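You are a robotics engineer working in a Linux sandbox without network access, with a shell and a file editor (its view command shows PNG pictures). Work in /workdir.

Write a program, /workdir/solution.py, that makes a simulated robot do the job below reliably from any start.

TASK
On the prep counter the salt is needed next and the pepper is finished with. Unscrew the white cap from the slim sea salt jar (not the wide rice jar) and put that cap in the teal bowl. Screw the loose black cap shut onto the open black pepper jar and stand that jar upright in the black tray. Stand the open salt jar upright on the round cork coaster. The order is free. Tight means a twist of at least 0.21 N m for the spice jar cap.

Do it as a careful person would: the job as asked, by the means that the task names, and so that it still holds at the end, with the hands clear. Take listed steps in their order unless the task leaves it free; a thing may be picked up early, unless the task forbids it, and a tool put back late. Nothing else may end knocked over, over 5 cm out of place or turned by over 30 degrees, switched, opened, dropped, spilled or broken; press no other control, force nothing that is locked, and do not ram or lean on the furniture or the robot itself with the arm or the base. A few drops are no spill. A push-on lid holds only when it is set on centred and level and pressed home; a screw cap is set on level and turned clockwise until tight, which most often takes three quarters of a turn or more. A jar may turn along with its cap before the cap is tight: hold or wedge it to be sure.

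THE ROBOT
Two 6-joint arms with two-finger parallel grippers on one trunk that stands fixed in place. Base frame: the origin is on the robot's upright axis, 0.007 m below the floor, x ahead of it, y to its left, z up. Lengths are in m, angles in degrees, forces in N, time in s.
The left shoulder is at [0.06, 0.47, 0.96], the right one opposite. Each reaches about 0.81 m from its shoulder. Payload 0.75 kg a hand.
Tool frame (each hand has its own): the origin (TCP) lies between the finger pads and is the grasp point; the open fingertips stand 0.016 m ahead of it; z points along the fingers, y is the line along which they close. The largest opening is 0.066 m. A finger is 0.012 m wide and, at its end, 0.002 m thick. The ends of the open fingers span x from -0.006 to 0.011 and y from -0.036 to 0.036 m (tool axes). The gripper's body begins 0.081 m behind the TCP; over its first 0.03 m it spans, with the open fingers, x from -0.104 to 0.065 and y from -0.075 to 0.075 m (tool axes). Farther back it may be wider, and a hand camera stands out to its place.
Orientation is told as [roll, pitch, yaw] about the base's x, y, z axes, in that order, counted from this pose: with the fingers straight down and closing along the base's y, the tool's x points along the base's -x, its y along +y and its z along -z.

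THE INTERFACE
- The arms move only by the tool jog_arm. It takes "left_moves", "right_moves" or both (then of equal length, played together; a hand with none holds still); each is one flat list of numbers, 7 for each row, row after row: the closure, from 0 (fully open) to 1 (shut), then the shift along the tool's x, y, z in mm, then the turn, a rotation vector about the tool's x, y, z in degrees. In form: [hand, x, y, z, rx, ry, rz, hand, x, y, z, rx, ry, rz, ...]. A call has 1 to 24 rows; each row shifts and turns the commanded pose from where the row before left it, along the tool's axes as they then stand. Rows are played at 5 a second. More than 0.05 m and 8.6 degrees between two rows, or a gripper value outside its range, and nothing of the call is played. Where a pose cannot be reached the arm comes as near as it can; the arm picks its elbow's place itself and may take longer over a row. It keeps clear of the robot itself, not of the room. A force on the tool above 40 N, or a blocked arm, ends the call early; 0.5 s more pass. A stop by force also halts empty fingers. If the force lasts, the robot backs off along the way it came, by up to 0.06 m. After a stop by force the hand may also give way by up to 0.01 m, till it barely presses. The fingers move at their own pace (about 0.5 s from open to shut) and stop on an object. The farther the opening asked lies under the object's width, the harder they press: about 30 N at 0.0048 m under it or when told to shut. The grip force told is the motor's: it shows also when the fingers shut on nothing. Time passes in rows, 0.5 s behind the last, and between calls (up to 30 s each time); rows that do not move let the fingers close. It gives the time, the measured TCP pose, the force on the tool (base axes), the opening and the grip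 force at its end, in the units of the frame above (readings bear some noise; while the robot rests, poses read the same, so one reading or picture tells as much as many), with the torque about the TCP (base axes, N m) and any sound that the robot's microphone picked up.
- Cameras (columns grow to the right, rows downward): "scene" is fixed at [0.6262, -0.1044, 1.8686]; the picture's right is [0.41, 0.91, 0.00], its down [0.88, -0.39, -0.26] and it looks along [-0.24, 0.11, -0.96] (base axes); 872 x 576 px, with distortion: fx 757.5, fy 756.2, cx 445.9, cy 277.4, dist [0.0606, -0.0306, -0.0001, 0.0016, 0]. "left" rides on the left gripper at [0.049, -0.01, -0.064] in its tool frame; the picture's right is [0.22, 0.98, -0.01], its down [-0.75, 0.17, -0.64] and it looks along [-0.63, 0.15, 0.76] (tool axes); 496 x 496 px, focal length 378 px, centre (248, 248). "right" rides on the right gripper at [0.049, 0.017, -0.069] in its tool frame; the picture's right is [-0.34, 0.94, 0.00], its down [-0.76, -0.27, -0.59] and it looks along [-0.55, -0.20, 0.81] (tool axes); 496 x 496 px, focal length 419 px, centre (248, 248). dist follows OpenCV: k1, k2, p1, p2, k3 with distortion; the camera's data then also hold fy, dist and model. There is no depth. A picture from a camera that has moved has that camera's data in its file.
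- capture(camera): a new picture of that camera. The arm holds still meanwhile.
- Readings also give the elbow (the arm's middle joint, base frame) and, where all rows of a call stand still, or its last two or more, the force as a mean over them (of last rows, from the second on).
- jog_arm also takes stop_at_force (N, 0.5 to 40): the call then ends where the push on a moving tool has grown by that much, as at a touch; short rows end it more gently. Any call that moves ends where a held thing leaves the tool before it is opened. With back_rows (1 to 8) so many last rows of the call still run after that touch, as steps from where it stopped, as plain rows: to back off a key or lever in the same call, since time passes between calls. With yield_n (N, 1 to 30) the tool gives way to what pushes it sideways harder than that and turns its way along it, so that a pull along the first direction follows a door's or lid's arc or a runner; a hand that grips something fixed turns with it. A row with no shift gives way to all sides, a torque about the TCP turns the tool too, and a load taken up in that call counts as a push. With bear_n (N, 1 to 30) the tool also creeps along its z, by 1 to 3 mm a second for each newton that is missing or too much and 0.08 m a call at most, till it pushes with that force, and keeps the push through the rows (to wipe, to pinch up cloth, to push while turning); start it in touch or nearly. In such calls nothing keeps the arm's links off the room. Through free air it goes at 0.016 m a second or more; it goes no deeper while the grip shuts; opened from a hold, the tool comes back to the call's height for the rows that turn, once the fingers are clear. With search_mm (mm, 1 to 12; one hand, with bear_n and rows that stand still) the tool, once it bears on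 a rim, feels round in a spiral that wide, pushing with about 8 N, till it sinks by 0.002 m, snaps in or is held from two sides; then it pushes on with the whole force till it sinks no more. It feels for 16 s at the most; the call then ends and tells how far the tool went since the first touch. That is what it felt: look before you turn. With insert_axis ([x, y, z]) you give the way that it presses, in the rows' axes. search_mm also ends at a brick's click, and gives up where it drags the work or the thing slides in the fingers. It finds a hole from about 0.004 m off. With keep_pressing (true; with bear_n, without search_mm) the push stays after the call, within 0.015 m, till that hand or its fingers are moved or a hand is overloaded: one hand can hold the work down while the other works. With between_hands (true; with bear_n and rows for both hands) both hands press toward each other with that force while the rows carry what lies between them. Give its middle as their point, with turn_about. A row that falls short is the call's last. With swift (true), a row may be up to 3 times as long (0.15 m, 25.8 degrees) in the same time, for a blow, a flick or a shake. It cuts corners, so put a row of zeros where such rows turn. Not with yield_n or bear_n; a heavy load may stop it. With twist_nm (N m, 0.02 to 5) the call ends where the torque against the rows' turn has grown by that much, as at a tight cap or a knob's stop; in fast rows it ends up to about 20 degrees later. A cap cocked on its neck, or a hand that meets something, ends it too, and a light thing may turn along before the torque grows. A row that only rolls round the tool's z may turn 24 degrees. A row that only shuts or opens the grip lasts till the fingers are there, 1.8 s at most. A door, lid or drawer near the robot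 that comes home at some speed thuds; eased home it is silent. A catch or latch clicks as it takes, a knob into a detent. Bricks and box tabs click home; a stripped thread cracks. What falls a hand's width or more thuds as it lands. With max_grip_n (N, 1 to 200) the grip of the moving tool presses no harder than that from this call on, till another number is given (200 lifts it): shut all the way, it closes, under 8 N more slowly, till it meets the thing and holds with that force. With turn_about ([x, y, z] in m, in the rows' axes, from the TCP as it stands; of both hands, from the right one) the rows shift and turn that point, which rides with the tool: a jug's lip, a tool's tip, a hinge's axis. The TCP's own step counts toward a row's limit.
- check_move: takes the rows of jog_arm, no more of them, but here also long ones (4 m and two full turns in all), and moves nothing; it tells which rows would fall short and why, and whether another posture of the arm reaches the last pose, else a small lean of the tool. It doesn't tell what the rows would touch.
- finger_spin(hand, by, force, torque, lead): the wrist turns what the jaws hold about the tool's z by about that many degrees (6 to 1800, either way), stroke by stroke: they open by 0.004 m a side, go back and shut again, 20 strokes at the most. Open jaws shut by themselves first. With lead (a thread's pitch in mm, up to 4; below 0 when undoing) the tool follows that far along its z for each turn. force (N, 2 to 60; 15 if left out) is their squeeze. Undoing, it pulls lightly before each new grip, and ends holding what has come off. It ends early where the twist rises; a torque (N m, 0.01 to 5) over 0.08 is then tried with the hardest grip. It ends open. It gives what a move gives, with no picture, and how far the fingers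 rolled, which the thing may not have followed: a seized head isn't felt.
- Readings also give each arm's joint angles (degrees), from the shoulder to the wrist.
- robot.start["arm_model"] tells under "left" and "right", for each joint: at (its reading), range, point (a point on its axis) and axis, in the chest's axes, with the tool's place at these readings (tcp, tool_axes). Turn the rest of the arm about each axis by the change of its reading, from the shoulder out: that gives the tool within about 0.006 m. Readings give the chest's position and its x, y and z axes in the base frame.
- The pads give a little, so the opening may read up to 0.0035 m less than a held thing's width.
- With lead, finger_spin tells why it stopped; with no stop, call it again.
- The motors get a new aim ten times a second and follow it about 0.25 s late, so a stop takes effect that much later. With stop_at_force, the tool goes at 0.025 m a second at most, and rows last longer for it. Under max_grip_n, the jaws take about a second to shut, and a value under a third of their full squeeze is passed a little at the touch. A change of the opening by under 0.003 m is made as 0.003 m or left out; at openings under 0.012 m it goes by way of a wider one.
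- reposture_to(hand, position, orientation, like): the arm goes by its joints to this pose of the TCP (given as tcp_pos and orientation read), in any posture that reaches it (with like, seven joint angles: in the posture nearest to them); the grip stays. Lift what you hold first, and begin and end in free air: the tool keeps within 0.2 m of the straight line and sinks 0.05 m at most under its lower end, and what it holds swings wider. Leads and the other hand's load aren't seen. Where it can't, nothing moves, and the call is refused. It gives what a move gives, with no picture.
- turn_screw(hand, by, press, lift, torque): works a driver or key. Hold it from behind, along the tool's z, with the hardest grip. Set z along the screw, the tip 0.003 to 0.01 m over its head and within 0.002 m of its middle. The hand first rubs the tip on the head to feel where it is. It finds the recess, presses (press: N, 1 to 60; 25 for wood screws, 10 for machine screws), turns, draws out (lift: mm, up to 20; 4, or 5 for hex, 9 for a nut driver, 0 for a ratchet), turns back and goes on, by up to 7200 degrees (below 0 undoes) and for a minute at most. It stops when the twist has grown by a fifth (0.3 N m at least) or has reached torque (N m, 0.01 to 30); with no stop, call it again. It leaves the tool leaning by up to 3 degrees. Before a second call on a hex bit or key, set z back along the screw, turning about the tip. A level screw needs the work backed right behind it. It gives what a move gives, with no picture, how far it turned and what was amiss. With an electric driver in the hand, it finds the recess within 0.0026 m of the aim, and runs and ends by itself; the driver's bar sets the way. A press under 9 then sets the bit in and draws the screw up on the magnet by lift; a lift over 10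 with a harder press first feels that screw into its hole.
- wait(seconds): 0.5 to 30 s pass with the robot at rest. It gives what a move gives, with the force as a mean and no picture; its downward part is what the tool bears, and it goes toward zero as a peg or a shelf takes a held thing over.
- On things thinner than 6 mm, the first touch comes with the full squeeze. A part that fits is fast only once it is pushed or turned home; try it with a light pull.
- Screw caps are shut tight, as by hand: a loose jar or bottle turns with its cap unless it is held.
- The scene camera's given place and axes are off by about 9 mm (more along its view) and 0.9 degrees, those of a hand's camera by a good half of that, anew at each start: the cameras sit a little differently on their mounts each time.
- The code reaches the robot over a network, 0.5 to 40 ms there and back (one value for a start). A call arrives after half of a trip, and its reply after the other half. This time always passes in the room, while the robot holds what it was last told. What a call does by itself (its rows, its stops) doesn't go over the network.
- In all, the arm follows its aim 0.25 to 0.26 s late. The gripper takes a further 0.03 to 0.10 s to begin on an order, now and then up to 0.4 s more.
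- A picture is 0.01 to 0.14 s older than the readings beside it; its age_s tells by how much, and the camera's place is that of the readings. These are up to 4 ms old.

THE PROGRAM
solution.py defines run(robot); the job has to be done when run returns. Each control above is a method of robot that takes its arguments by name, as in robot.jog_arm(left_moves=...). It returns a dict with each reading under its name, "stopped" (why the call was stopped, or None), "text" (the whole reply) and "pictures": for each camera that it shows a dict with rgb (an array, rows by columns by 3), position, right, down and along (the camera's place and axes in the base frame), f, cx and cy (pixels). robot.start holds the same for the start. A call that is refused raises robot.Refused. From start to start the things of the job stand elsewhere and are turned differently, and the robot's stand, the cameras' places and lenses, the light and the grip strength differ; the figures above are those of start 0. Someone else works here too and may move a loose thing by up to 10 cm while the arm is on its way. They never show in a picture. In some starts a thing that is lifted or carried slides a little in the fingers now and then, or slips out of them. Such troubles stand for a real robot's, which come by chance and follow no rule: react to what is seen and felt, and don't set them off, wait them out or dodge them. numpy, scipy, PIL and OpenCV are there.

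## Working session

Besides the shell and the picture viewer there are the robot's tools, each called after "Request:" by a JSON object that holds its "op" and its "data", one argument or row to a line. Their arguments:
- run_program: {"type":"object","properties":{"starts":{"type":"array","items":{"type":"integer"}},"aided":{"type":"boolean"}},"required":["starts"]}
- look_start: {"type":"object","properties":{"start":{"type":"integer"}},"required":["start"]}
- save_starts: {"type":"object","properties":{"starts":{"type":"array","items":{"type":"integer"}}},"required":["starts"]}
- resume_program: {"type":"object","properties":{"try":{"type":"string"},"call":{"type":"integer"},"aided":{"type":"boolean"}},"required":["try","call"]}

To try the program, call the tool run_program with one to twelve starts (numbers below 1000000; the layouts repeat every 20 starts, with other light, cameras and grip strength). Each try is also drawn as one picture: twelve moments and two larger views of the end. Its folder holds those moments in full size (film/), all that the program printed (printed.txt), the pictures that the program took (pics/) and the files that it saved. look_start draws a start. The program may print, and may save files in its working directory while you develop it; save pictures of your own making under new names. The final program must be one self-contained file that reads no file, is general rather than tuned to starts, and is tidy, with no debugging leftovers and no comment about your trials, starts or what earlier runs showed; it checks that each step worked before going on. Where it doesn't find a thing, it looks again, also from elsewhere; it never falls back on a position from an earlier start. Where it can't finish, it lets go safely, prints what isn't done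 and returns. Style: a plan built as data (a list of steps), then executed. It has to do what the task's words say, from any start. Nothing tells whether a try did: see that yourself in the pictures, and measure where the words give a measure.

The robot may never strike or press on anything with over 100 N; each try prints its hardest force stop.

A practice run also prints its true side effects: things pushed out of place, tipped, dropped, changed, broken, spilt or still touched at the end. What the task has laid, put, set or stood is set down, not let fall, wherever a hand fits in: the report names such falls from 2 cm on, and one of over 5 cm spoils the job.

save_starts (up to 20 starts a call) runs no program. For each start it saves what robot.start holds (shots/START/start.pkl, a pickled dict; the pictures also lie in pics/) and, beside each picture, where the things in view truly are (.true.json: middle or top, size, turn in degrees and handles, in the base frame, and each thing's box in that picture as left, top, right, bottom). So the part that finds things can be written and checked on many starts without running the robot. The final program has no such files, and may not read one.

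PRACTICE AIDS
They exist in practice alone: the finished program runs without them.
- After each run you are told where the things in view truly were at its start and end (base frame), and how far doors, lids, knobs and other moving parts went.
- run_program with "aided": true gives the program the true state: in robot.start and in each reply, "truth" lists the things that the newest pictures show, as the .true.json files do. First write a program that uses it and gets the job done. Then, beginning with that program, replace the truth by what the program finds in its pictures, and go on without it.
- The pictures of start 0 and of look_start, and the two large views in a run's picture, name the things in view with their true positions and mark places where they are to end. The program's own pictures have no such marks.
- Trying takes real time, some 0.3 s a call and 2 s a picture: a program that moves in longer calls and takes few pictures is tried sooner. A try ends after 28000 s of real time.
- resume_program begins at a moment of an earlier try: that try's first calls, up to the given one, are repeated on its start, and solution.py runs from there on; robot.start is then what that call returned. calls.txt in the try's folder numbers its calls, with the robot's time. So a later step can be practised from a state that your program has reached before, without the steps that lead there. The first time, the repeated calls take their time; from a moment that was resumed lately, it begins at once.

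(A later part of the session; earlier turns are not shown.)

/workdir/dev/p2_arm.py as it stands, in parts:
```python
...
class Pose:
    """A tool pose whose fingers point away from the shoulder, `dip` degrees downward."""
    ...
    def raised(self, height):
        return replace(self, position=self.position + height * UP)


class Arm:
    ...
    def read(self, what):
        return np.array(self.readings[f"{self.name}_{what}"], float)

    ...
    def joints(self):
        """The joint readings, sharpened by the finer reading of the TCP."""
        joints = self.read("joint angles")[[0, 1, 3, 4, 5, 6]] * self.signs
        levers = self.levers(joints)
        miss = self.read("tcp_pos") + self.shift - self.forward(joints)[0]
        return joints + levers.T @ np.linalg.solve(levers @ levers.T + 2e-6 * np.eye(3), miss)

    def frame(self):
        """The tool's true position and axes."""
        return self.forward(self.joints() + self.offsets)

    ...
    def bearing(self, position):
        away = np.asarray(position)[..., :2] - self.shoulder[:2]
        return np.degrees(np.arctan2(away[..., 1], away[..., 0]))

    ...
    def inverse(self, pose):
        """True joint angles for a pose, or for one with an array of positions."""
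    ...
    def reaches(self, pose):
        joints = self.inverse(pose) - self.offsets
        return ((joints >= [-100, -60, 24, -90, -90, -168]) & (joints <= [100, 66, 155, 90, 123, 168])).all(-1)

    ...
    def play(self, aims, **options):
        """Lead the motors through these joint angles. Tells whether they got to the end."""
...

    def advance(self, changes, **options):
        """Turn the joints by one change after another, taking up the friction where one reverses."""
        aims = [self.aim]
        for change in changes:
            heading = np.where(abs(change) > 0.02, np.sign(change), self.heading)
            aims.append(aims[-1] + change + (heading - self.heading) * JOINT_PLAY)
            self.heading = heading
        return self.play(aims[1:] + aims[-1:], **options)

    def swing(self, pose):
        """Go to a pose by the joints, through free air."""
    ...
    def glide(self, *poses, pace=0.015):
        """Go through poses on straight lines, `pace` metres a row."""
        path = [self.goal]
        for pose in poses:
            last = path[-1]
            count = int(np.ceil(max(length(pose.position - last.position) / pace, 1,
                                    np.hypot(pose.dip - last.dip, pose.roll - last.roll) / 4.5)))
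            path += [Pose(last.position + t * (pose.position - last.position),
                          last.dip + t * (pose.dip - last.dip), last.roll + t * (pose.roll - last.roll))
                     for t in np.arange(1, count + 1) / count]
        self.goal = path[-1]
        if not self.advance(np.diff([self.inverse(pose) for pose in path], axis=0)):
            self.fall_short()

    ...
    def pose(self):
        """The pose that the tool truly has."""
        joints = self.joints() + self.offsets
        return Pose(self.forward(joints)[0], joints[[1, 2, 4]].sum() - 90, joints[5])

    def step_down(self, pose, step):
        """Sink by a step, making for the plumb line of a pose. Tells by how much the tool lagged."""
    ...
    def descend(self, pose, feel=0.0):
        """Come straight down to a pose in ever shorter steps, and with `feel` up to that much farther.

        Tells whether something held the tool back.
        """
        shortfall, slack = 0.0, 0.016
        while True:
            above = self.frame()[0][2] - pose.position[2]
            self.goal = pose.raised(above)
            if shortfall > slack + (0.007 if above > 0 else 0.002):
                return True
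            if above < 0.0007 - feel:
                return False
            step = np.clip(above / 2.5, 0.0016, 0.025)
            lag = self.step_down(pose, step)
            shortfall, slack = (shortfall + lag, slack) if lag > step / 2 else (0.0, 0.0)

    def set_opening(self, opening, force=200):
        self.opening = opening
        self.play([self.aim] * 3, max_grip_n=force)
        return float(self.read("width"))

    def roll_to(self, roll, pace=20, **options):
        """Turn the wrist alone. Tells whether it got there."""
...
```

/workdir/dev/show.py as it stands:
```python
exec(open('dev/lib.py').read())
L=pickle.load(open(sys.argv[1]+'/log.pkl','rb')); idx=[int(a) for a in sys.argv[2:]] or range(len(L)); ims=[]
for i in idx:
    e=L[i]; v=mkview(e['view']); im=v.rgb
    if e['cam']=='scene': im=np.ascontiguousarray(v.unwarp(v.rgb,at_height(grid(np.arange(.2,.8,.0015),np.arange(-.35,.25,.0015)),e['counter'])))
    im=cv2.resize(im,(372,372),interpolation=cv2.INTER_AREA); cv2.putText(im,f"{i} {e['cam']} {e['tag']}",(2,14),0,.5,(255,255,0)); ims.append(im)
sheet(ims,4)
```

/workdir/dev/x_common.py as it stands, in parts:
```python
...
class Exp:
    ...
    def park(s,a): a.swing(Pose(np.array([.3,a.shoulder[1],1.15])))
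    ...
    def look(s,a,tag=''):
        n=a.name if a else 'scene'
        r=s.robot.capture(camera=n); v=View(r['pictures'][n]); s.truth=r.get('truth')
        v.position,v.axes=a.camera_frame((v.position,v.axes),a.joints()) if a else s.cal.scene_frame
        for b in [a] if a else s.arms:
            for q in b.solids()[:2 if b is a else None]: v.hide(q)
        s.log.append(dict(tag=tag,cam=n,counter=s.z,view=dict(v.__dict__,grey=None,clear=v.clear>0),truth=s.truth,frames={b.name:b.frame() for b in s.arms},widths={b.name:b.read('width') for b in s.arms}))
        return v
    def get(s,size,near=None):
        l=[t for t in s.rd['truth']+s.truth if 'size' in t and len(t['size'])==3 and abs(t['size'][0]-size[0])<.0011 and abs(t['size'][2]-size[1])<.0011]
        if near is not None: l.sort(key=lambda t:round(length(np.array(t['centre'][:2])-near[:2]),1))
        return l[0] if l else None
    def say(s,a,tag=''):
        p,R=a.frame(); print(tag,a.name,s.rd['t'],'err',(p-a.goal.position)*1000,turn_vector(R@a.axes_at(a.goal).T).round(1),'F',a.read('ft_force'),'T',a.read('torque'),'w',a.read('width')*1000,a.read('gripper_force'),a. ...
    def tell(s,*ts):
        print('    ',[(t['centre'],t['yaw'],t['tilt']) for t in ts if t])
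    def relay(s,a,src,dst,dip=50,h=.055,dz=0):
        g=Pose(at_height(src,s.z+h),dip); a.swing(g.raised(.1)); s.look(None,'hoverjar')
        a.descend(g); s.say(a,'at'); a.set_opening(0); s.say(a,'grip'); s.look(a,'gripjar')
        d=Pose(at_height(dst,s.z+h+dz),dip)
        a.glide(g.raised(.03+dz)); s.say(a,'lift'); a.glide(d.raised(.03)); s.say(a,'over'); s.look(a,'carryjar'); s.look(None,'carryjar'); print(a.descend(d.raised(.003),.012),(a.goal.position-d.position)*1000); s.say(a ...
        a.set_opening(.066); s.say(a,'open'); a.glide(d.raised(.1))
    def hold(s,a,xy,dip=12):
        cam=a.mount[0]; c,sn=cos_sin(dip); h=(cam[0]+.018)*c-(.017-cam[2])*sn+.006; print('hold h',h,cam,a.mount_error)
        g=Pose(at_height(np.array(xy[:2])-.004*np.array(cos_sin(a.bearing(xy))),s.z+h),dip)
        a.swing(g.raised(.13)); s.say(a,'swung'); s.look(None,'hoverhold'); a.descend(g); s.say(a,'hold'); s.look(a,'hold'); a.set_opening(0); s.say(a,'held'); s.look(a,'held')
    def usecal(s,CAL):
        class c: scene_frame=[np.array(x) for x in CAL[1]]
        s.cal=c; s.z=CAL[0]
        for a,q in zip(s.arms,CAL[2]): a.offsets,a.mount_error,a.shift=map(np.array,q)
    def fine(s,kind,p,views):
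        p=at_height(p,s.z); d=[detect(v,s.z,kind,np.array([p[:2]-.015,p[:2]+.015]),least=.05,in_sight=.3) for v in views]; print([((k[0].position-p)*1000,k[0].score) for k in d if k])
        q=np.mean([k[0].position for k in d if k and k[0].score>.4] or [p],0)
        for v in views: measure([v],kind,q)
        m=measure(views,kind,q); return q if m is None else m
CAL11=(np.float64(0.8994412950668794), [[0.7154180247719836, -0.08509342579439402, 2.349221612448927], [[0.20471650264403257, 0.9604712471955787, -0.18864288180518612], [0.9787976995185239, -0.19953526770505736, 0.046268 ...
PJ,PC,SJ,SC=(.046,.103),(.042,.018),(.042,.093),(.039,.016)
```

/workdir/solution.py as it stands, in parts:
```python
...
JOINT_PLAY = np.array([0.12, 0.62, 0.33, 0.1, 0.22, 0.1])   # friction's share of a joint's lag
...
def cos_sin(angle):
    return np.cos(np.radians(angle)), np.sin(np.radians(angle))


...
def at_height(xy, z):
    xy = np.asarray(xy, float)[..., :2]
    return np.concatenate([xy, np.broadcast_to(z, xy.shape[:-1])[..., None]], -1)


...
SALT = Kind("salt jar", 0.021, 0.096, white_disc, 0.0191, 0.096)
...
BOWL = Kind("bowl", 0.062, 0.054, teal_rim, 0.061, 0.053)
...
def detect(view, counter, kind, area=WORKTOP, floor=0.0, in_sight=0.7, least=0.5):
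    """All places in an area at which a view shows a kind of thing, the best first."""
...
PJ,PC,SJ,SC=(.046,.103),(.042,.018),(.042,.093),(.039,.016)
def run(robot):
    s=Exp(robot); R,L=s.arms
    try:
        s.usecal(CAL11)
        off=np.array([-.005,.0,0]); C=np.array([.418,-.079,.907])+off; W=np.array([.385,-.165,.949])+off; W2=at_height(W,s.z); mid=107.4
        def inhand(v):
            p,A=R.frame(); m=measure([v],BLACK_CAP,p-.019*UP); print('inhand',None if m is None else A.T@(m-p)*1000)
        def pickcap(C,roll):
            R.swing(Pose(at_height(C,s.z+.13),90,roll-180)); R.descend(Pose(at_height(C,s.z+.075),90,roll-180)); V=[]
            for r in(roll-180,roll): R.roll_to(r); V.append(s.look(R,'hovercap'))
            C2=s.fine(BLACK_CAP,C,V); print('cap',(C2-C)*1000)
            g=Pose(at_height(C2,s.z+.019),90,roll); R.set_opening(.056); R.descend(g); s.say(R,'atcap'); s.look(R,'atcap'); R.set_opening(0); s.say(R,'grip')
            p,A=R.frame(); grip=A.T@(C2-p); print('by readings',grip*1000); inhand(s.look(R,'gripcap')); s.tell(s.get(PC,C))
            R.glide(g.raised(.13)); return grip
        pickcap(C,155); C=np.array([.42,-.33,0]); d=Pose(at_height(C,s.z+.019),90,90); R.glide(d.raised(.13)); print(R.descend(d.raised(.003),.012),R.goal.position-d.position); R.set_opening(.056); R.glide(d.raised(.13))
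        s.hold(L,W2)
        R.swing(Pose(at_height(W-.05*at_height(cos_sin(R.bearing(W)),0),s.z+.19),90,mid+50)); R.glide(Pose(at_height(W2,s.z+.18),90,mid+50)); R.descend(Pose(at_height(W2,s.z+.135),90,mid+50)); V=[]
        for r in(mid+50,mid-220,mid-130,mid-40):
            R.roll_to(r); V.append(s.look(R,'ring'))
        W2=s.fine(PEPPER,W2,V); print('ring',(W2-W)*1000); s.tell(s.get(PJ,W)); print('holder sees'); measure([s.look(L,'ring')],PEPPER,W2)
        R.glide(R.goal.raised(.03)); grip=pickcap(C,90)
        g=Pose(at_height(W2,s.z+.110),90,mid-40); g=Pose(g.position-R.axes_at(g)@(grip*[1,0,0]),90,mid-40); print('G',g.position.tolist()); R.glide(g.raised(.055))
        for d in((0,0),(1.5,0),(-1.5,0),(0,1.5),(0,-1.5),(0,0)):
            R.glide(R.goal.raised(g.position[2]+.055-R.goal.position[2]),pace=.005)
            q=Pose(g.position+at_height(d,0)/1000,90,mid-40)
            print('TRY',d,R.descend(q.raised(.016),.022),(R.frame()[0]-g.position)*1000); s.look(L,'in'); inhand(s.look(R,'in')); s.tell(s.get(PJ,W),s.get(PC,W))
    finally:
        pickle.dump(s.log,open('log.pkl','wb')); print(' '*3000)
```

Request:
{"op": "resume_program", "data": {
  "try": "010_start11",
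  "call": 178,
  "aided": true
}}

```text
start 11: the program ran to its end; ended at 399 s after 210 calls; force stops 0; side effects: pepper jar is still touched; pepper jar/cap is still touched; picture: runs/017_start11/film.png
truly, at the start (base frame, m): spice jar middle [0.522, 0.098, 0.944], turned 87.0 degrees; spice jar cap middle [0.522, 0.098, 0.986], turned 87.0 degrees; bowl middle [0.702, 0.124, 0.924], turned -111.0 degrees; spice jar middle [0.443, -0.223, 0.949], turned 151.0 degrees; takeout tray middle [0.382, 0.187, 0.913], turned 102.0 degrees; coaster middle [0.536, -0.111, 0.901], turned 29.0 degrees; spice jar cap middle [0.418, -0.079, 0.907], turned -120.0 degrees; orange half middle [0.604, 0.626, 0.927], turned -37.0 degrees; spice jar cap middle [0.652, 0.021, 0.995], turned -94.0 degrees; rice jar lid middle [0.675, -0.071, 1.003], turned -94.0 degrees; orange half middle [0.657, 0.687, 0.927], turned -37.0 degrees
truly, at the end (base frame, m): spice jar middle [0.522, 0.098, 0.944], turned 87.0 degrees; spice jar cap middle [0.522, 0.098, 0.986], turned 87.0 degrees; bowl middle [0.702, 0.124, 0.924], turned -111.0 degrees; spice jar middle [0.383, -0.167, 0.95], turned 159.0 degrees; takeout tray middle [0.382, 0.187, 0.913], turned 102.0 degrees; coaster middle [0.536, -0.111, 0.901], turned 29.0 degrees; spice jar cap middle [0.384, -0.165, 0.999], turned -36.0 degrees; banana piece middle [0.62, -0.302, 0.911], turned -75.0 degrees; lentil jar lid middle [0.686, -0.177, 1.003], turned -96.0 degrees; lentil jar middle [0.686, -0.177, 0.953], turned -96.0 degrees; rice jar lid middle [0.675, -0.071, 1.003], turned -94.0 degrees; mango piece middle [0.664, -0.29, 0.912], turned -35.0 degrees; berry tray middle [0.648,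 -0.319, 0.91], turned -75.0 degrees; banana piece middle [0.632, -0.348, 0.911], turned -55.0 degrees; spice jar cap middle [0.652, 0.021, 0.995], turned -94.0 degrees; spice jar middle [0.652, 0.021, 0.949], turned -94.0 degrees
truly, parts that move: kitchen timer minute button slides from 0 (shut) to 3 (open) mm: -0 at the start, -0 to -0 on the way, -0 at the end; kitchen timer second button slides from 0 (shut) to 3 (open) mm: -0 at the start, -0 to -0 on the way, -0 at the end; kitchen timer start button slides from 0 (shut) to 3 (open) mm: -0 at the start, -0 to -0 on the way, -0 at the end
```

```bash
cd /workdir && cat runs/017_start11/printed.txt | cut -c1-150 | grep -v "^measure black\|descend\|array" | head -120; sed -n '/^G /,/^TRY/p' runs/017_start11/printed.txt
```

```text
cap [-0.04  0.87 -7.11]
atcap right 213.9 err [-0.28 -0.62  0.  ] [-0.4  0.2  0. ] F [19.5 20.2  2.2] T [-0.22  0.34  0.04] w 56.0 0.0 None
grip right 215.3 err [-0.57 -0.61  0.09] [-0.4  0.3  0. ] F [ 1.6  1.3 -0.7] T [ 0.23 -0.31  0.04] w 41.300000000000004 33.3 None
by readings [ 0.92  0.4  19.11]
inhand [ 1.37  0.28 18.21]
     [([0.417, -0.079, 0.907], -120.0, 0)]
True [0. 0. 0.]
hold h 0.0570549703142183 [ 0.05 -0.01 -0.06] [ 0.    0.   -0.    0.02  0.09  0.01]
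swung left 242.5 err [  0.83   1.44 -12.03] [1.4 0.6 0.1] F [-6.  11.   1.5] T [0.35 0.16 0.02] w 65.8 0.0 None
hold left 252.0 err [-0.24  0.04  0.  ] [ 0.2 -0.   0.1] F [ 1.5 -3.8  4.8] T [0.45 0.13 0.01] w 65.8 0.1 None
held left 253.3 err [-0.7  -0.46 -0.08] [-0.1 -0.  -0. ] F [ 1.1 -2.9  5.1] T [ 0.19  0.03 -0.03] w 43.7 33.1 None
measure pepper jar [-0.89 -0.54  0.76  3.57] 85 144
measure pepper jar [-1.07 -0.29  0.7   3.39] 77 144
measure pepper jar [-0.64 -0.26  0.59  3.11] 63 144
measure pepper jar [-0.76 -0.32  0.98  4.95] 92 144
measure pepper jar [-0.83 -0.36  1.12  1.27] 317 576
ring [  0.21  -0.63 -48.44]
     [([0.384, -0.166, 0.949], 159.0, 0)]
holder sees
measure pepper jar [-2.33  4.36 -1.39  5.51] 29 144
cap [ -0.29   0.24 899.79]
atcap right 296.2 err [ 0.35 -0.32  0.  ] [ 0.2 -0.3 -0.3] F [3.1 1.3 6.5] T [-0.12  0.34 -0.06] w 56.2 0.0 None
grip right 297.6 err [ 0.37 -0.31 -0.2 ] [ 0.2 -0.3 -0.3] F [-2.4 -1.1  4.1] T [ 0.11 -0.25  0.03] w 41.300000000000004 32.8 None
by readings [ 0.42 -0.35 17.99]
inhand [ 0.45 -0.1  17.05]
     [([0.421, -0.331, 0.907], -81.0, 0)]
G [0.38058672149006306, -0.16580361753155312, 1.0094412950668794]
TRY (0, 0) True [ 0.23  0.18 -0.61]
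inhand [ 0.48  0.06 17.15]
     [([0.384, -0.166, 0.949], 159.0, 0), ([0.384, -0.166, 0.998], -37.0, 0)]
TRY (1.5, 0) True [ 1.67  0.67 10.62]
inhand [ 0.57 -0.07 16.97]
     [([0.383, -0.167, 0.949], 159.0, 0), ([0.386, -0.166, 1.01], -37.0, 0)]
TRY (-1.5, 0) True [-1.56  0.45 10.44]
inhand [ 0.53  0.51 16.83]
     [([0.383, -0.167, 0.949], 159.0, 0), ([0.383, -0.166, 1.01], -36.0, 2)]
TRY (0, 1.5) True [0.33 1.58 9.9 ]
inhand [ 0.36  0.59 16.78]
     [([0.383, -0.167, 0.949], 159.0, 0), ([0.385, -0.164, 1.009], -36.0, 2)]
TRY (0, -1.5) True [-0.24 -1.41 11.42]
inhand [ 0.26  0.47 16.67]
     [([0.383, -0.167, 0.949], 159.0, 0), ([0.384, -0.168, 1.011], -36.0, 3)]
TRY (0, 0) True [-0.07  1.02  0.04]
inhand [ 0.64  0.2  17.17]
     [([0.383, -0.167, 0.95], 159.0, 2), ([0.384, -0.165, 0.999], -36.0, 2)]
                                                                                                                                                      
G [0.38058672149006306, -0.16580361753155312, 1.0094412950668794]
   descend right 15.1 2.1 [ 1.6  0.9 24.7] 0.0 [5.8 4.8 7. ]
   descend right 9.9 -4.4 [-0.1  0.7 10.4] 0.6 [9.4 8.2 6.5]
   descend right 4.2 -0.2 [0.1 1.  6. ] 0.5 [8.8 7.3 6.8]
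   descend right 2.4 1.4 [-0.2  0.5  5. ] 0.6 [3.  1.9 2.6]
   descend right 2.0 0.3 [-0.9 -0.   3.3] 0.9 [7.7 6.8 7.1]
   descend right 1.6 1.5 [-0.4  0.4  3.2] 0.7 [6.3 5.5 6.3]
   descend right 1.6 -2.0 [ 0.2  0.1 -0.4] 0.6 [6.6 6.8 6.5]
   descend right 1.6 -0.8 [-0.1 -0.3 -2.8] 0.7 [6.9 7.6 6.5]
   descend right 1.6 1.1 [ 0.1 -0.1 -3.3] 0.7 [7.4 6.9 6.7]
   descend right 1.6 0.6 [ 0.3 -0.1 -4.3] 0.6 [6.9 5.9 6.2]
   descend right 1.6 -1.4 [-0.2 -0.5 -7.3] 0.8 [5.8 5.3 5.6]
   descend right 1.6 0.9 [ 0.2 -0.1 -8. ] 0.6 [6.4 6.7 6.6]
   descend right 1.6 -0.5 [  0.1  -0.5 -10.1] 0.6 [7.2 7.4 6.6]
   descend right 1.6 0.7 [  0.1  -0.2 -11. ] 0.6 [7.2 5.9 7.2]
   descend right 1.6 1.4 [  0.3   0.  -11.2] 0.5 [6.  5.4 6.7]
   descend right 1.6 -1.1 [ -0.1  -0.2 -13.9] 0.6 [7.  6.1 7.3]
   descend right 1.6 0.1 [  0.2  -0.1 -15.4] 0.5 [6.1 5.5 6.2]
   descend right 1.6 0.6 [  0.2   0.2 -16.4] 0.4 [4.7 5.1 5.6]
   descend right 1.6 1.4 [  0.2   0.2 -16.5] 0.4 [6.5 5.  8.3]
   descend right 1.6 1.5 [  0.2   0.2 -16.6] 0.2 [11.8 10.9 16.3]
TRY (0, 0) True [ 0.23  0.18 -0.61]
```

```bash
cd /workdir && grep -B4 "^TRY\|^True" runs/017_start11/printed.txt | cut -c1-120; tail -8 runs/017_start11/calls.txt | cut -c1-200; grep -n "capture" runs/017_start11/calls.txt | cut -c1-80 | tail -13
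```

```text
   descend right 1.6 0.4 [-0.2 -0.6  0.3] -0.0 [1.7 1.  6.2]
   descend right 1.6 -0.0 [ 0.1 -0.5 -1.3] -0.1 [3.1 1.4 6.8]
   descend right 1.6 1.1 [ 0.3 -0.4 -1.8] -0.2 [2.1 0.8 9.2]
   descend right 1.6 1.6 [ 0.3 -0.3 -1.8] -0.2 [ 2.2 -0.1 12. ]
True [0. 0. 0.]
--
   descend right 1.6 0.1 [  0.2  -0.1 -15.4] 0.5 [6.1 5.5 6.2]
   descend right 1.6 0.6 [  0.2   0.2 -16.4] 0.4 [4.7 5.1 5.6]
   descend right 1.6 1.4 [  0.2   0.2 -16.5] 0.4 [6.5 5.  8.3]
   descend right 1.6 1.5 [  0.2   0.2 -16.6] 0.2 [11.8 10.9 16.3]
TRY (0, 0) True [ 0.23  0.18 -0.61]
--
   descend right 1.6 1.6 [-0.1  0.7 -3.4] 0.5 [1.5 1.2 5.2]
   descend right 1.6 -0.3 [ 0.1  0.7 -5.3] 0.4 [11.3  9.5 16.6]
   descend right 1.6 1.5 [ 0.2  0.8 -5.4] 0.2 [11.6 11.2 18.4]
   descend right 1.6 1.6 [ 0.2  0.7 -5.4] 0.0 [ 9.5  8.7 15.3]
TRY (1.5, 0) True [ 1.67  0.67 10.62]
--
   descend right 1.6 0.4 [-0.1  0.4 -2.5] 2.1 [8.5 6.7 6.1]
   descend right 1.6 -0.9 [-0.6  0.3 -5. ] 2.2 [9.2 7.7 7.5]
   descend right 1.6 1.1 [-0.3  0.5 -5.5] 2.1 [10.7 11.1 10.7]
   descend right 1.6 1.5 [-0.1  0.5 -5.6] 1.9 [12.9 11.9 14.2]
TRY (-1.5, 0) True [-1.56  0.45 10.44]
--
   descend right 1.6 0.3 [ 0.2 -0.1 -3.3] 2.3 [9.5 7.5 6.8]
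   descend right 1.6 -0.5 [-0.1  0.1 -5.4] 2.3 [10.   6.8  6.6]
   descend right 1.6 0.9 [ 0.1 -0.  -6.1] 2.3 [13.  10.7 12.2]
   descend right 1.6 1.6 [ 0.3  0.1 -6.1] 2.2 [13.8 11.2 13.9]
TRY (0, 1.5) True [0.33 1.58 9.9 ]
--
   descend right 1.6 0.1 [ 0.6 -0.3 -2.6] 3.8 [15.  12.7  7.2]
   descend right 1.6 -0.3 [-0.2  0.2 -4.6] 3.9 [17.2 14.5  6.9]
   descend right 1.6 1.6 [-0.3  0.1 -4.6] 3.6 [17.4 15.7  8.8]
   descend right 1.6 1.6 [-0.2  0.1 -4.6] 3.5 [6.8 6.2 3.2]
TRY (0, -1.5) True [-0.24 -1.41 11.42]
--
   descend right 1.6 -1.1 [ -0.5   0.2 -14.8] 3.1 [ 9.7 10.6  6.2]
   descend right 1.6 0.4 [  0.1   1.1 -16. ] 2.8 [7.1 9.1 4.9]
   descend right 1.6 1.6 [ -0.1   1.  -16. ] 2.6 [14.8 15.3 11.4]
   descend right 1.6 1.6 [ -0.1   1.  -16. ] 2.6 [10.9 12.3  9.4]
TRY (0, 0) True [-0.07  1.02  0.04]
381 393.8 s jog_arm
382 394.8 s jog_arm
383 395.7 s jog_arm
384 396.6 s jog_arm
385 397.6 s jog_arm
386 398.5 s jog_arm
387 398.6 s capture
388 398.6 s capture
283:283 297.7 s capture
307:307 323.3 s capture
308:308 323.3 s capture
323:323 338.8 s capture
324:324 338.8 s capture
338:338 352.8 s capture
339:339 352.8 s capture
352:352 365.7 s capture
353:353 365.8 s capture
365:365 378.0 s capture
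366:366 378.0 s capture
387:387 398.6 s capture
388:388 398.6 s capture
```

```bash
cd /workdir && python3 - <<'E'
s=open('dev/p2_arm.py').read()
a=s.index('        shortfall, slack = 0.0, 0.016'); b=s.index('    def set_opening(')
s=s[:a]+'''        shortfall, free_force = -0.016, np.inf      # at first the joints' friction has to be taken up
        while True:
            above, force = self.frame()[0][2] - pose.position[2], self.read("ft_force")[2]
            self.goal = pose.raised(above)
            limit = 1 if above < 0 else 2
            if shortfall > 0.004 * limit or (shortfall > 0 and force > free_force + 4 * limit):
                return True
            if above < 0.0007 - feel:
                return False
            step = np.clip(above / 2.5, 0.0016, 0.025)
            lag = self.step_down(pose, step)
            if lag > step / 2:
                shortfall += lag
            else:
                shortfall, free_force = 0.0, min(self.read("ft_force")[2], free_force + 2)

'''+s[b:]
s=s.replace('''    def advance(self, changes, **options):
        """Turn the joints by one change after another, taking up the friction where one reverses."""
        aims = [self.aim]
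        for change in changes:
            heading = np.where(abs(change) > 0.02, np.sign(change), self.heading)
            aims.append(aims[-1] + change + (heading - self.heading) * JOINT_PLAY)''','''    def advance(self, changes, trim=0.0, **options):
        """Turn the joints by one change after another, taking up the friction where one reverses."""
        aims = [self.aim]
        for change in changes:
            heading = np.where(abs(change) > 0.02, np.sign(change), self.heading)
            aims.append(aims[-1] + change + trim / len(changes) + (heading - self.heading) * JOINT_PLAY)''')
s=s.replace('''        self.goal = path[-1]
        if not self.advance(np.diff([self.inverse(pose) for pose in path], axis=0)):''','''        stray = self.inverse(self.goal) - self.inverse(self.pose())
        self.goal = path[-1]
        if not self.advance(np.diff([self.inverse(pose) for pose in path], axis=0), stray):''')
open('dev/p2_arm.py','w').write(s)
open('dev/x11.py','w').write('''def run(robot):
    s=Exp(robot); R,L=s.arms
    try:
        s.usecal(CAL11); R.goal=R.pose(); L.goal=L.pose(); R.opening=L.opening=0
        off=np.array([-.004,.0,0]); W=np.array([.385,-.165,.949])+off; mid=107.4; TR=np.array([.382,.187,.9])
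        done=False
        for k in range(9):
            if k: R.set_opening(0)
            for j in range(1,9):
                R.roll_to(mid-40+10*j,5); lag=R.aim[5]-R.joints()[5]; print('   ',k,j,'lag %.1f'%lag,'Tz',R.read('torque')[2],'F',R.read('ft_force'),'z %.1f'%((R.frame()[0][2]-s.z)*1000),[(t['centre'][2],t['yaw'],t['tilt']) for t in (s.get(PJ,W),s.get(PC,W)) if t],s.rd['text'][s.rd['text'].find('sound'):][:60] if 'sound' in s.rd['text'] else '')
                if lag>2.2: done=True; break
            s.look(L,'screwed'); R.set_opening(.054); s.tell(s.get(PJ,W),s.get(PC,W))
            if done: break
            R.roll_to(mid-40)
        R.glide(R.goal.raised(.05)); s.look(R,'shut'); s.look(L,'shut'); s.park(R)
        L.set_opening(.066); L.glide(L.goal.raised(.13)); s.look(None)
        W=np.array(s.get(PJ,W)['centre'])+off; g=Pose(at_height(W,s.z+.055),45); L.swing(g.raised(.1)); s.look(L,'hovershut'); L.descend(g); L.set_opening(0); s.say(L,'grip'); s.look(L,'gripshut')
        d=Pose(at_height(TR+off,s.z+.055),45); L.glide(g.raised(.06),d.raised(.06)); s.look(L,'overtray'); s.look(None,'overtray'); print('tray',L.descend(d.raised(.008),.016),L.goal.position-d.position); s.tell(s.get(PJ,TR))
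        L.set_opening(.066); L.glide(d.raised(.1)); s.look(L,'placed'); s.park(L); s.look(None,'survey'); s.tell(s.get(PJ,TR))
        W=np.array([.375,.04,s.z]); v=s.look(None); S=detect(v,s.z,SALT)[0].position; B=detect(v,s.z,BOWL)[0].position; K=at_height(np.array([.536,-.111,0])+off,s.z)
        s.relay(R,S,W,32); s.park(R); W=detect(s.look(None,'survey'),s.z,SALT)[0].position
        s.hold(R,W); mid=L.bearing(W)-R.bearing(W); g=Pose(at_height(W,s.z+.099),90,mid+40)
        L.swing(Pose(at_height(W-.08*at_height(cos_sin(L.bearing(W)),0),s.z+.17),90,mid+40)); L.glide(g.raised(.045)); W=s.fine(SALT,W,[s.look(L,'hoversalt')]); g=Pose(at_height(W,s.z+.099),90,mid+40)
        L.set_opening(.052); L.descend(g)
        for k in range(6):
            L.set_opening(0); L.roll_to(mid-40,10); s.say(L,'turned'); s.tell(s.get(SJ,W),s.get(SC,W))
            if k<5: L.set_opening(.05); L.roll_to(mid+40)
        L.glide(g.raised(.03),pace=.004); s.say(L,'lifted'); s.look(L,'lifted'); s.look(R,'lifted'); L.glide(Pose(at_height(W-.08*at_height(cos_sin(L.bearing(W)),0),s.z+.17),90,mid-40)); s.park(L); s.look(R,'opensalt'); s.look(None,'opensalt')
        dip=[d for d in range(85,20,-2) if L.reaches(Pose(at_height(B,s.z+.12),d+2))][0]; print('dip',dip)
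        d=Pose(at_height(B,s.z+.04),dip); L.swing(d.raised(.08)); s.look(L,'overbowl'); s.look(None,'overbowl')
        print('bowl',L.descend(d.raised(.02),.05),L.goal.position-d.position); s.tell(s.get(SC))
        s.look(L,'inbowl'); s.look(None,'inbowl'); L.set_opening(.05); L.glide(d.raised(.08)); s.park(L); s.look(None,'bowl'); s.tell(s.get(SC))
        R.set_opening(.066); R.glide(R.goal.raised(.13)); s.park(R); s.look(None,'opensalt')
        L.swing(Pose(at_height(W-.05*at_height(cos_sin(L.bearing(W)),0),s.z+.17),90,0)); L.play([L.aim]); s.look(L,'opensalt'); L.glide(g.raised(.04)); s.look(L,'opensalt'); L.roll_to(60);  s.look(L,'opensalt'); L.glide(Pose(at_height(W-.05*at_height(cos_sin(L.bearing(W)),0),s.z+.17),90,60)); s.park(L)
        s.relay(R,W,K,45,dz=.007); s.park(R); s.look(None,'end')
        for a,p in((R,K),(L,B),(L,TR)):
            a.swing(Pose(at_height(p-(.2 if p is B else .09)*at_height(cos_sin(a.bearing(p)),0),s.z+.18),80,0)); a.play([a.aim]); s.look(a,'end'); s.park(a)
    finally:
        pickle.dump(s.log,open('log.pkl','wb')); print(' '*3000)
''')
E
cat dev/p[0-4]_*.py dev/x_common.py dev/x11.py > solution.py; python3 -c "import solution"
```

```text
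(no output)
```

Request:
{"op": "resume_program", "data": {
  "try": "017_start11",
  "call": 306,
  "aided": true
}}

```text
start 11: the program crashed; ended at 423 s after 92 calls; force stops 1, the hardest at 40 N; side effects: the hand isn't clear of salt jar; picture: runs/018_start11/film.png
truly, at the start (base frame, m): spice jar middle [0.522, 0.098, 0.944], turned 87.0 degrees; spice jar cap middle [0.522, 0.098, 0.986], turned 87.0 degrees; bowl middle [0.702, 0.124, 0.924], turned -111.0 degrees; spice jar middle [0.443, -0.223, 0.949], turned 151.0 degrees; takeout tray middle [0.382, 0.187, 0.913], turned 102.0 degrees; coaster middle [0.536, -0.111, 0.901], turned 29.0 degrees; spice jar cap middle [0.418, -0.079, 0.907], turned -120.0 degrees; orange half middle [0.604, 0.626, 0.927], turned -37.0 degrees; spice jar cap middle [0.652, 0.021, 0.995], turned -94.0 degrees; rice jar lid middle [0.675, -0.071, 1.003], turned -94.0 degrees; orange half middle [0.657, 0.687, 0.927], turned -37.0 degrees
truly, at the end (base frame, m): spice jar middle [0.522, 0.098, 0.944], turned 87.0 degrees; spice jar cap middle [0.522, 0.098, 0.986], turned 87.0 degrees; bowl middle [0.702, 0.124, 0.924], turned -111.0 degrees; spice jar middle [0.372, 0.173, 0.953], turned 152.0 degrees; takeout tray middle [0.382, 0.187, 0.913], turned 102.0 degrees; coaster middle [0.536, -0.111, 0.901], turned 29.0 degrees; spice jar middle [0.652, 0.021, 0.949], turned -94.0 degrees; spice jar cap middle [0.652, 0.021, 0.995], turned -94.0 degrees; spice jar cap middle [0.372, 0.173, 0.999], turned 46.0 degrees; spice jar middle [0.731, 0.01, 0.949], turned -84.0 degrees; rice jar middle [0.675, -0.071, 0.953], turned -94.0 degrees; spice jar cap middle [0.731, 0.01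, 0.995], turned -84.0 degrees; rice jar lid middle [0.675, -0.071, 1.003], turned -94.0 degrees; dough ball middle [0.691, 0.267, 0.919], turned -111.0 degrees; side plate middle [0.699, 0.288, 0.909], turned -111.0 degrees; dough ball middle [0.706, 0.309, 0.919], turned -111.0 degrees
truly, parts that move: kitchen timer minute button slides from 0 (shut) to 3 (open) mm: -0 at the start, -0 to -0 on the way, -0 at the end; kitchen timer second button slides from 0 (shut) to 3 (open) mm: -0 at the start, -0 to -0 on the way, -0 at the end; kitchen timer start button slides from 0 (shut) to 3 (open) mm: -0 at the start, -0 to -0 on the way, -0 at the end
                                                                                                                                                                                                                                                                                                                                                                                                                                                                                                                                                                                                                                                                                                                                                                                                                                                                                                                                                                                                                                                                                                                                                                                                                                                                                                                                                                                                                                                                                                    
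Traceback (most recent call last):
  File "solution.py", line 867, in run
    s.relay(R,S,W,32); s.park(R); W=detect(s.look(None,'survey'),s.z,SALT)[0].position
    ~~~~~~~^^^^^^^^^^
  File "solution.py", line 828, in relay
    a.descend(g); s.say(a,'at'); a.set_opening(0); s.say(a,'grip'); s.look(a,'gripjar')
    ~~~~~~~~~^^^
  File "solution.py", line 385, in descend
    lag = self.step_down(pose, step)
  File "solution.py", line 366, in step_down
    self.fall_short()
    ~~~~~~~~~~~~~~~^^
  File "solution.py", line 347, in fall_short
    raise Setback(f"the {self.name} arm fell short: {self.stopped or 'out of reach'}")
<run_path>.Setback: the right arm fell short: stopped in row 2 (right hand): the force on the tool passed its limit at 40 N (the readings are from after the stop); the commanded pose is now the measured one
```

```bash
cd /workdir && cat runs/018_start11/printed.txt | cut -c1-170 | grep -v "descend\|array" | head -120
```

```text
    0 1 lag 0.3 Tz 0.08 F [12.2 10.3 16.1] z 109.1 [(0.949, 159.0, 0), (0.998, -46.0, 0)] 
    0 2 lag 0.5 Tz 0.04 F [4.7 3.2 6.7] z 109.0 [(0.949, 159.0, 0), (0.998, -56.0, 0)] 
    0 3 lag 0.5 Tz 0.08 F [ 7.2  6.2 10.2] z 108.9 [(0.949, 159.0, 0), (0.998, -66.0, 0)] 
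    0 4 lag 0.4 Tz 0.08 F [4.2 3.2 6.9] z 108.8 [(0.949, 159.0, 0), (0.998, -76.0, 0)] 
    0 5 lag 0.6 Tz 0.08 F [-0.3 -1.7  2.2] z 108.8 [(0.949, 159.0, 0), (0.998, -86.0, 0)] 
    0 6 lag 0.5 Tz 0.11 F [-0.6 -1.7  2.4] z 108.7 [(0.949, 159.0, 0), (0.998, -96.0, 0)] 
    0 7 lag 0.3 Tz 0.05 F [6.9 4.9 9.1] z 108.6 [(0.949, 159.0, 0), (0.998, -106.0, 0)] 
    0 8 lag 0.4 Tz 0.13 F [2.9 2.1 6.5] z 108.5 [(0.949, 159.0, 0), (0.997, -116.0, 0)] 
     [([0.384, -0.166, 0.949], 159.0, 0), ([0.384, -0.166, 0.997], -116.0, 0)]
    1 1 lag 0.6 Tz 0.07 F [-3.  -1.9  0.6] z 108.2 [(0.949, 159.0, 0), (0.997, -125.0, 0)] 
    1 2 lag 0.3 Tz 0.08 F [-1.7 -3.   0.7] z 108.0 [(0.949, 159.0, 0), (0.997, -136.0, 0)] 
    1 3 lag 0.3 Tz 0.05 F [2.3 0.8 2.7] z 107.9 [(0.949, 159.0, 0), (0.997, -146.0, 0)] 
    1 4 lag 0.5 Tz 0.05 F [8.5 7.8 9.7] z 107.8 [(0.949, 159.0, 0), (0.997, -155.0, 0)] 
    1 5 lag 0.5 Tz 0.09 F [-1.8 -2.6  0.3] z 107.7 [(0.949, 159.0, 0), (0.997, -165.0, 0)] 
    1 6 lag 0.2 Tz 0.07 F [ 9.1  7.6 10.4] z 107.4 [(0.949, 159.0, 0), (0.997, -176.0, 0)] 
    1 7 lag 0.5 Tz 0.07 F [10.4  7.5  8.5] z 107.3 [(0.949, 159.0, 0), (0.997, 175.0, 0)] 
    1 8 lag 0.4 Tz 0.05 F [9.  7.7 9.2] z 107.2 [(0.949, 159.0, 0), (0.997, 165.0, 0)] 
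     [([0.384, -0.166, 0.949], 159.0, 0), ([0.384, -0.166, 0.997], 165.0, 0)]
    2 1 lag 0.6 Tz 0.06 F [-4.2 -4.2 -0.8] z 107.1 [(0.949, 159.0, 0), (0.996, 155.0, 0)] 
    2 2 lag 0.6 Tz 0.12 F [-0.4 -0.6  1.8] z 107.0 [(0.949, 159.0, 0), (0.996, 145.0, 0)] 
    2 3 lag 0.5 Tz 0.11 F [4.6 4.8 6.5] z 106.8 [(0.949, 159.0, 0), (0.996, 135.0, 0)] 
    2 4 lag 0.5 Tz 0.12 F [2.5 2.5 1.6] z 106.7 [(0.949, 159.0, 0), (0.996, 125.0, 0)] 
    2 5 lag 0.4 Tz 0.06 F [1.9 2.8 1.8] z 106.9 [(0.949, 159.0, 0), (0.996, 115.0, 0)] 
    2 6 lag 0.7 Tz 0.13 F [-2.1 -1.2 -1. ] z 106.9 [(0.949, 159.0, 0), (0.996, 105.0, 0)] 
    2 7 lag 0.4 Tz 0.11 F [2.  2.3 2.1] z 106.8 [(0.949, 159.0, 0), (0.996, 95.0, 0)] 
    2 8 lag 0.6 Tz 0.1 F [2.3 2.4 1.8] z 106.7 [(0.949, 159.0, 0), (0.996, 85.0, 0)] 
     [([0.383, -0.167, 0.949], 159.0, 0), ([0.383, -0.167, 0.996], 83.0, 0)]
    3 1 lag 1.0 Tz 0.23 F [-3.8 -3.8 -0.7] z 106.3 [(0.949, 159.0, 0), (0.996, 74.0, 0)] 
    3 2 lag 1.3 Tz 0.38 F [-3.3 -4.2 -0.1] z 106.2 [(0.949, 159.0, 0), (0.995, 64.0, 0)] 
    3 3 lag 1.9 Tz 0.47 F [-3.  -4.4  0. ] z 106.1 [(0.949, 159.0, 0), (0.995, 55.0, 0)] 
    3 4 lag 1.2 Tz 0.36 F [-8.2 -6.2  0.3] z 106.3 [(0.949, 150.0, 0), (0.995, 44.0, 0)] 
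    3 5 lag 1.9 Tz 0.56 F [6.4 9.5 9.1] z 106.1 [(0.949, 141.0, 0), (0.995, 35.0, 0)] 
    3 6 lag 2.5 Tz 0.65 F [-0.1  4.2  3.3] z 106.2 [(0.949, 132.0, 0), (0.995, 26.0, 0)] 
     [([0.379, -0.159, 0.949], 132.0, 0), ([0.379, -0.159, 0.995], 26.0, 0)]
grip left 391.7 err [0.09 1.86 0.05] [2.  0.8 0.2] F [ 3.4 -5.3  0.1] T [-0.04 -0.1  -0.04] w 43.7 32.9 None
tray True [0. 0. 0.]
     [([0.371, 0.176, 0.954], 152.0, 3)]
     [([0.372, 0.173, 0.953], 152.0, 0)]
                                                                                                                                                                          
Traceback (most recent call last):
  File "solution.py", line 867, in run
    s.relay(R,S,W,32); s.park(R); W=detect(s.look(None,'survey'),s.z,SALT)[0].position
    ~~~~~~~^^^^^^^^^^
  File "solution.py", line 828, in relay
    lag = self.step_down(pose, step)
  File "solution.py", line 366, in step_down
    self.fall_short()
    ~~~~~~~~~~~~~~~^^
  File "solution.py", line 347, in fall_short
    raise Setback(f"the {self.name} arm fell short: {self.stopped or 'out of reach'}")
<run_path>.Setback: the right arm fell short: stopped in row 2 (right hand): the force on the tool passed its limit at 40 N (the readings are from after the stop); the co
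```

```bash
cd /workdir && grep -n "descend\|^tray\|^grip" runs/018_start11/printed.txt | cut -c1-120 | tail -32; python3 dev/show.py runs/018_start11 3 4 7 8 9 10 12 14; grep -m12 "T \[" runs/005_start2/printed.txt | cut -c1-170
```

```text
35:   descend left 25.0 -22.6 [-0.3 -4.2 39.5] 2.5 [ 13.3 -32.    3.2]
36:   descend left 15.8 -3.9 [-0.  -0.7 19.8] 1.8 [ 15.3 -31.8   2.2]
37:   descend left 7.9 -0.2 [ 0.5  0.  11.7] 1.7 [ 14.1 -31.3   1.3]
38:   descend left 4.7 2.0 [ 0.7 -0.1  9. ] 1.7 [ 13.2 -28.7   1.7]
39:   descend left 3.6 -1.8 [ 0.7 -0.   3.6] 1.7 [ 13.5 -30.4   1.6]
40:   descend left 1.6 1.4 [ 0.8 -0.3  3.4] 1.6 [ 14.6 -28.5   3.2]
41:   descend left 1.6 -2.7 [ 0.5  0.9 -0.8] 1.8 [ 15.3 -31.    1.6]
42:grip left 391.7 err [0.09 1.86 0.05] [2.  0.8 0.2] F [ 3.4 -5.3  0.1] T [-0.04 -0.1  -0.04] w 43.7 32.9 None
43:   descend left 25.0 12.5 [-0.3  0.8 51.7] -2.5 [-0.6 -1.6  5.1]
44:   descend left 20.7 -0.2 [ 0.5  1.3 30.8] -1.5 [1.  1.5 6.4]
45:   descend left 12.3 0.5 [-0.5 -0.6 19. ] -0.4 [-1.4 -1.   5.2]
46:   descend left 7.6 -0.3 [ 0.3  0.5 11. ] -0.4 [ 0.3 -0.8  6.4]
47:   descend left 4.4 0.5 [0.1 0.4 7.1] -0.3 [1.2 0.  6.5]
48:   descend left 2.9 -0.4 [-0.2  0.2  3.9] -0.4 [1.4 0.2 7.9]
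49:   descend left 1.6 0.7 [ 0.5 -0.3  3. ] -0.4 [0.5 0.1 6.4]
50:   descend left 1.6 -0.3 [-0.1  0.6  1.1] -0.4 [1.  0.3 5.8]
51:   descend left 1.6 -0.5 [ 0.4  0.3 -1. ] -0.3 [0.8 0.  6.7]
52:   descend left 1.6 -0.1 [ 0.1  0.2 -2.7] -0.4 [ 1.2 -0.1  6.9]
53:   descend left 1.6 0.1 [ 0.2  0.2 -4.2] -0.4 [1.2 0.2 4.8]
54:   descend left 1.6 1.0 [ 0.2  0.1 -4.7] -0.5 [2.1 0.5 7.3]
55:   descend left 1.6 1.5 [ 0.2 -1.  -4.9] -1.0 [ 0.3 -1.5  8.4]
56:   descend left 1.6 1.4 [ 0.1 -1.1 -5.1] -1.1 [-1.6  1.6 10. ]
57:tray True [0. 0. 0.]
60:   descend right 25.0 -19.0 [ 2.4  2.4 42.1] 2.0 [20.3 24.6  4.3]
71:    a.descend(g); s.say(a,'at'); a.set_opening(0); s.say(a,'grip'); s.look(a,'gripjar')
73:  File "solution.py", line 385, in descend
swung right 51.6 err [ 1.68 -0.77 -4.22] [-0.7  0.3 -0.2] F [-0.4  0.3  5.5] T [-0.42  0.17 -0.06] w 65.9 0.0 None
hold right 74.3 err [-0.02 -0.22  1.88] [ 0.1 -0.2  0. ] F [0.5 3.9 0.3] T [ 0.39 -0.1  -0.01] w 65.9 0.1 None
held right 75.6 err [ 0.22 -0.4   1.76] [0.2 0.1 0.2] F [0.9 2.4 0.5] T [ 0.41 -0.11 -0.06] w 41.0 32.9 None
hover left 88.9 err [0.12 1.17 1.3 ] [ 0.1  0.  -0. ] F [-15.3  20.8 -11. ] T [-0.2  -0.31  0.01] w 65.9 0.0 None
 left 90.5 err [-0.6   0.68  2.69] [-0.1  0.  -0.3] F [-6.8  8.2 -2.6] T [-0.03  0.01 -0.06] w 65.9 0.0 None
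at left 109.8 err [ 0.85 -0.36 -0.51] [-0.1 -0.2 -0.1] F [ 15.7 -19.7   4.8] T [ 0.16 -0.03  0.01] w 51.9 0.1 None
grip left 111.3 err [ 0.65 -0.86 -0.4 ] [-0.3 -0.1  0. ] F [ 16.2 -18.8   3.9] T [-0.12 -0.05 -0.01] w 36.7 32.8 None
 right 111.3 err [-0.18 -0.17  1.76] [0.1 0.  0.3] F [1.1 2.8 1.6] T [ 0.3  -0.15  0.06] w 41.0 33.1 None
 left 112.2 err [-0.85 -0.26 -0.23] [ 0.   0.1 -1.8] F [ 2.7 -0.6 -0.1] T [ 0.   -0.13 -0.51] w 36.7 32.8 None
 left 113.1 err [-0.86 -0.35 -0.23] [ 0.   0.1 -2. ] F [ 1.6  0.3 -0.8] T [-0.16 -0.24 -0.53] w 36.7 32.7 None
 left 114.1 err [-0.97 -0.33 -0.13] [ 0.1  0.1 -2. ] F [-4.2  5.5 -5.6] T [-0.36 -0.42 -0.48] w 36.7 33.3 None
 left 115.0 err [-1.07 -0.33 -0.14] [ 0.1  0.1 -1.7] F [ 1.4 -0.6  0.4] T [-0.03 -0.13 -0.44] w 36.7 33.2 None
```

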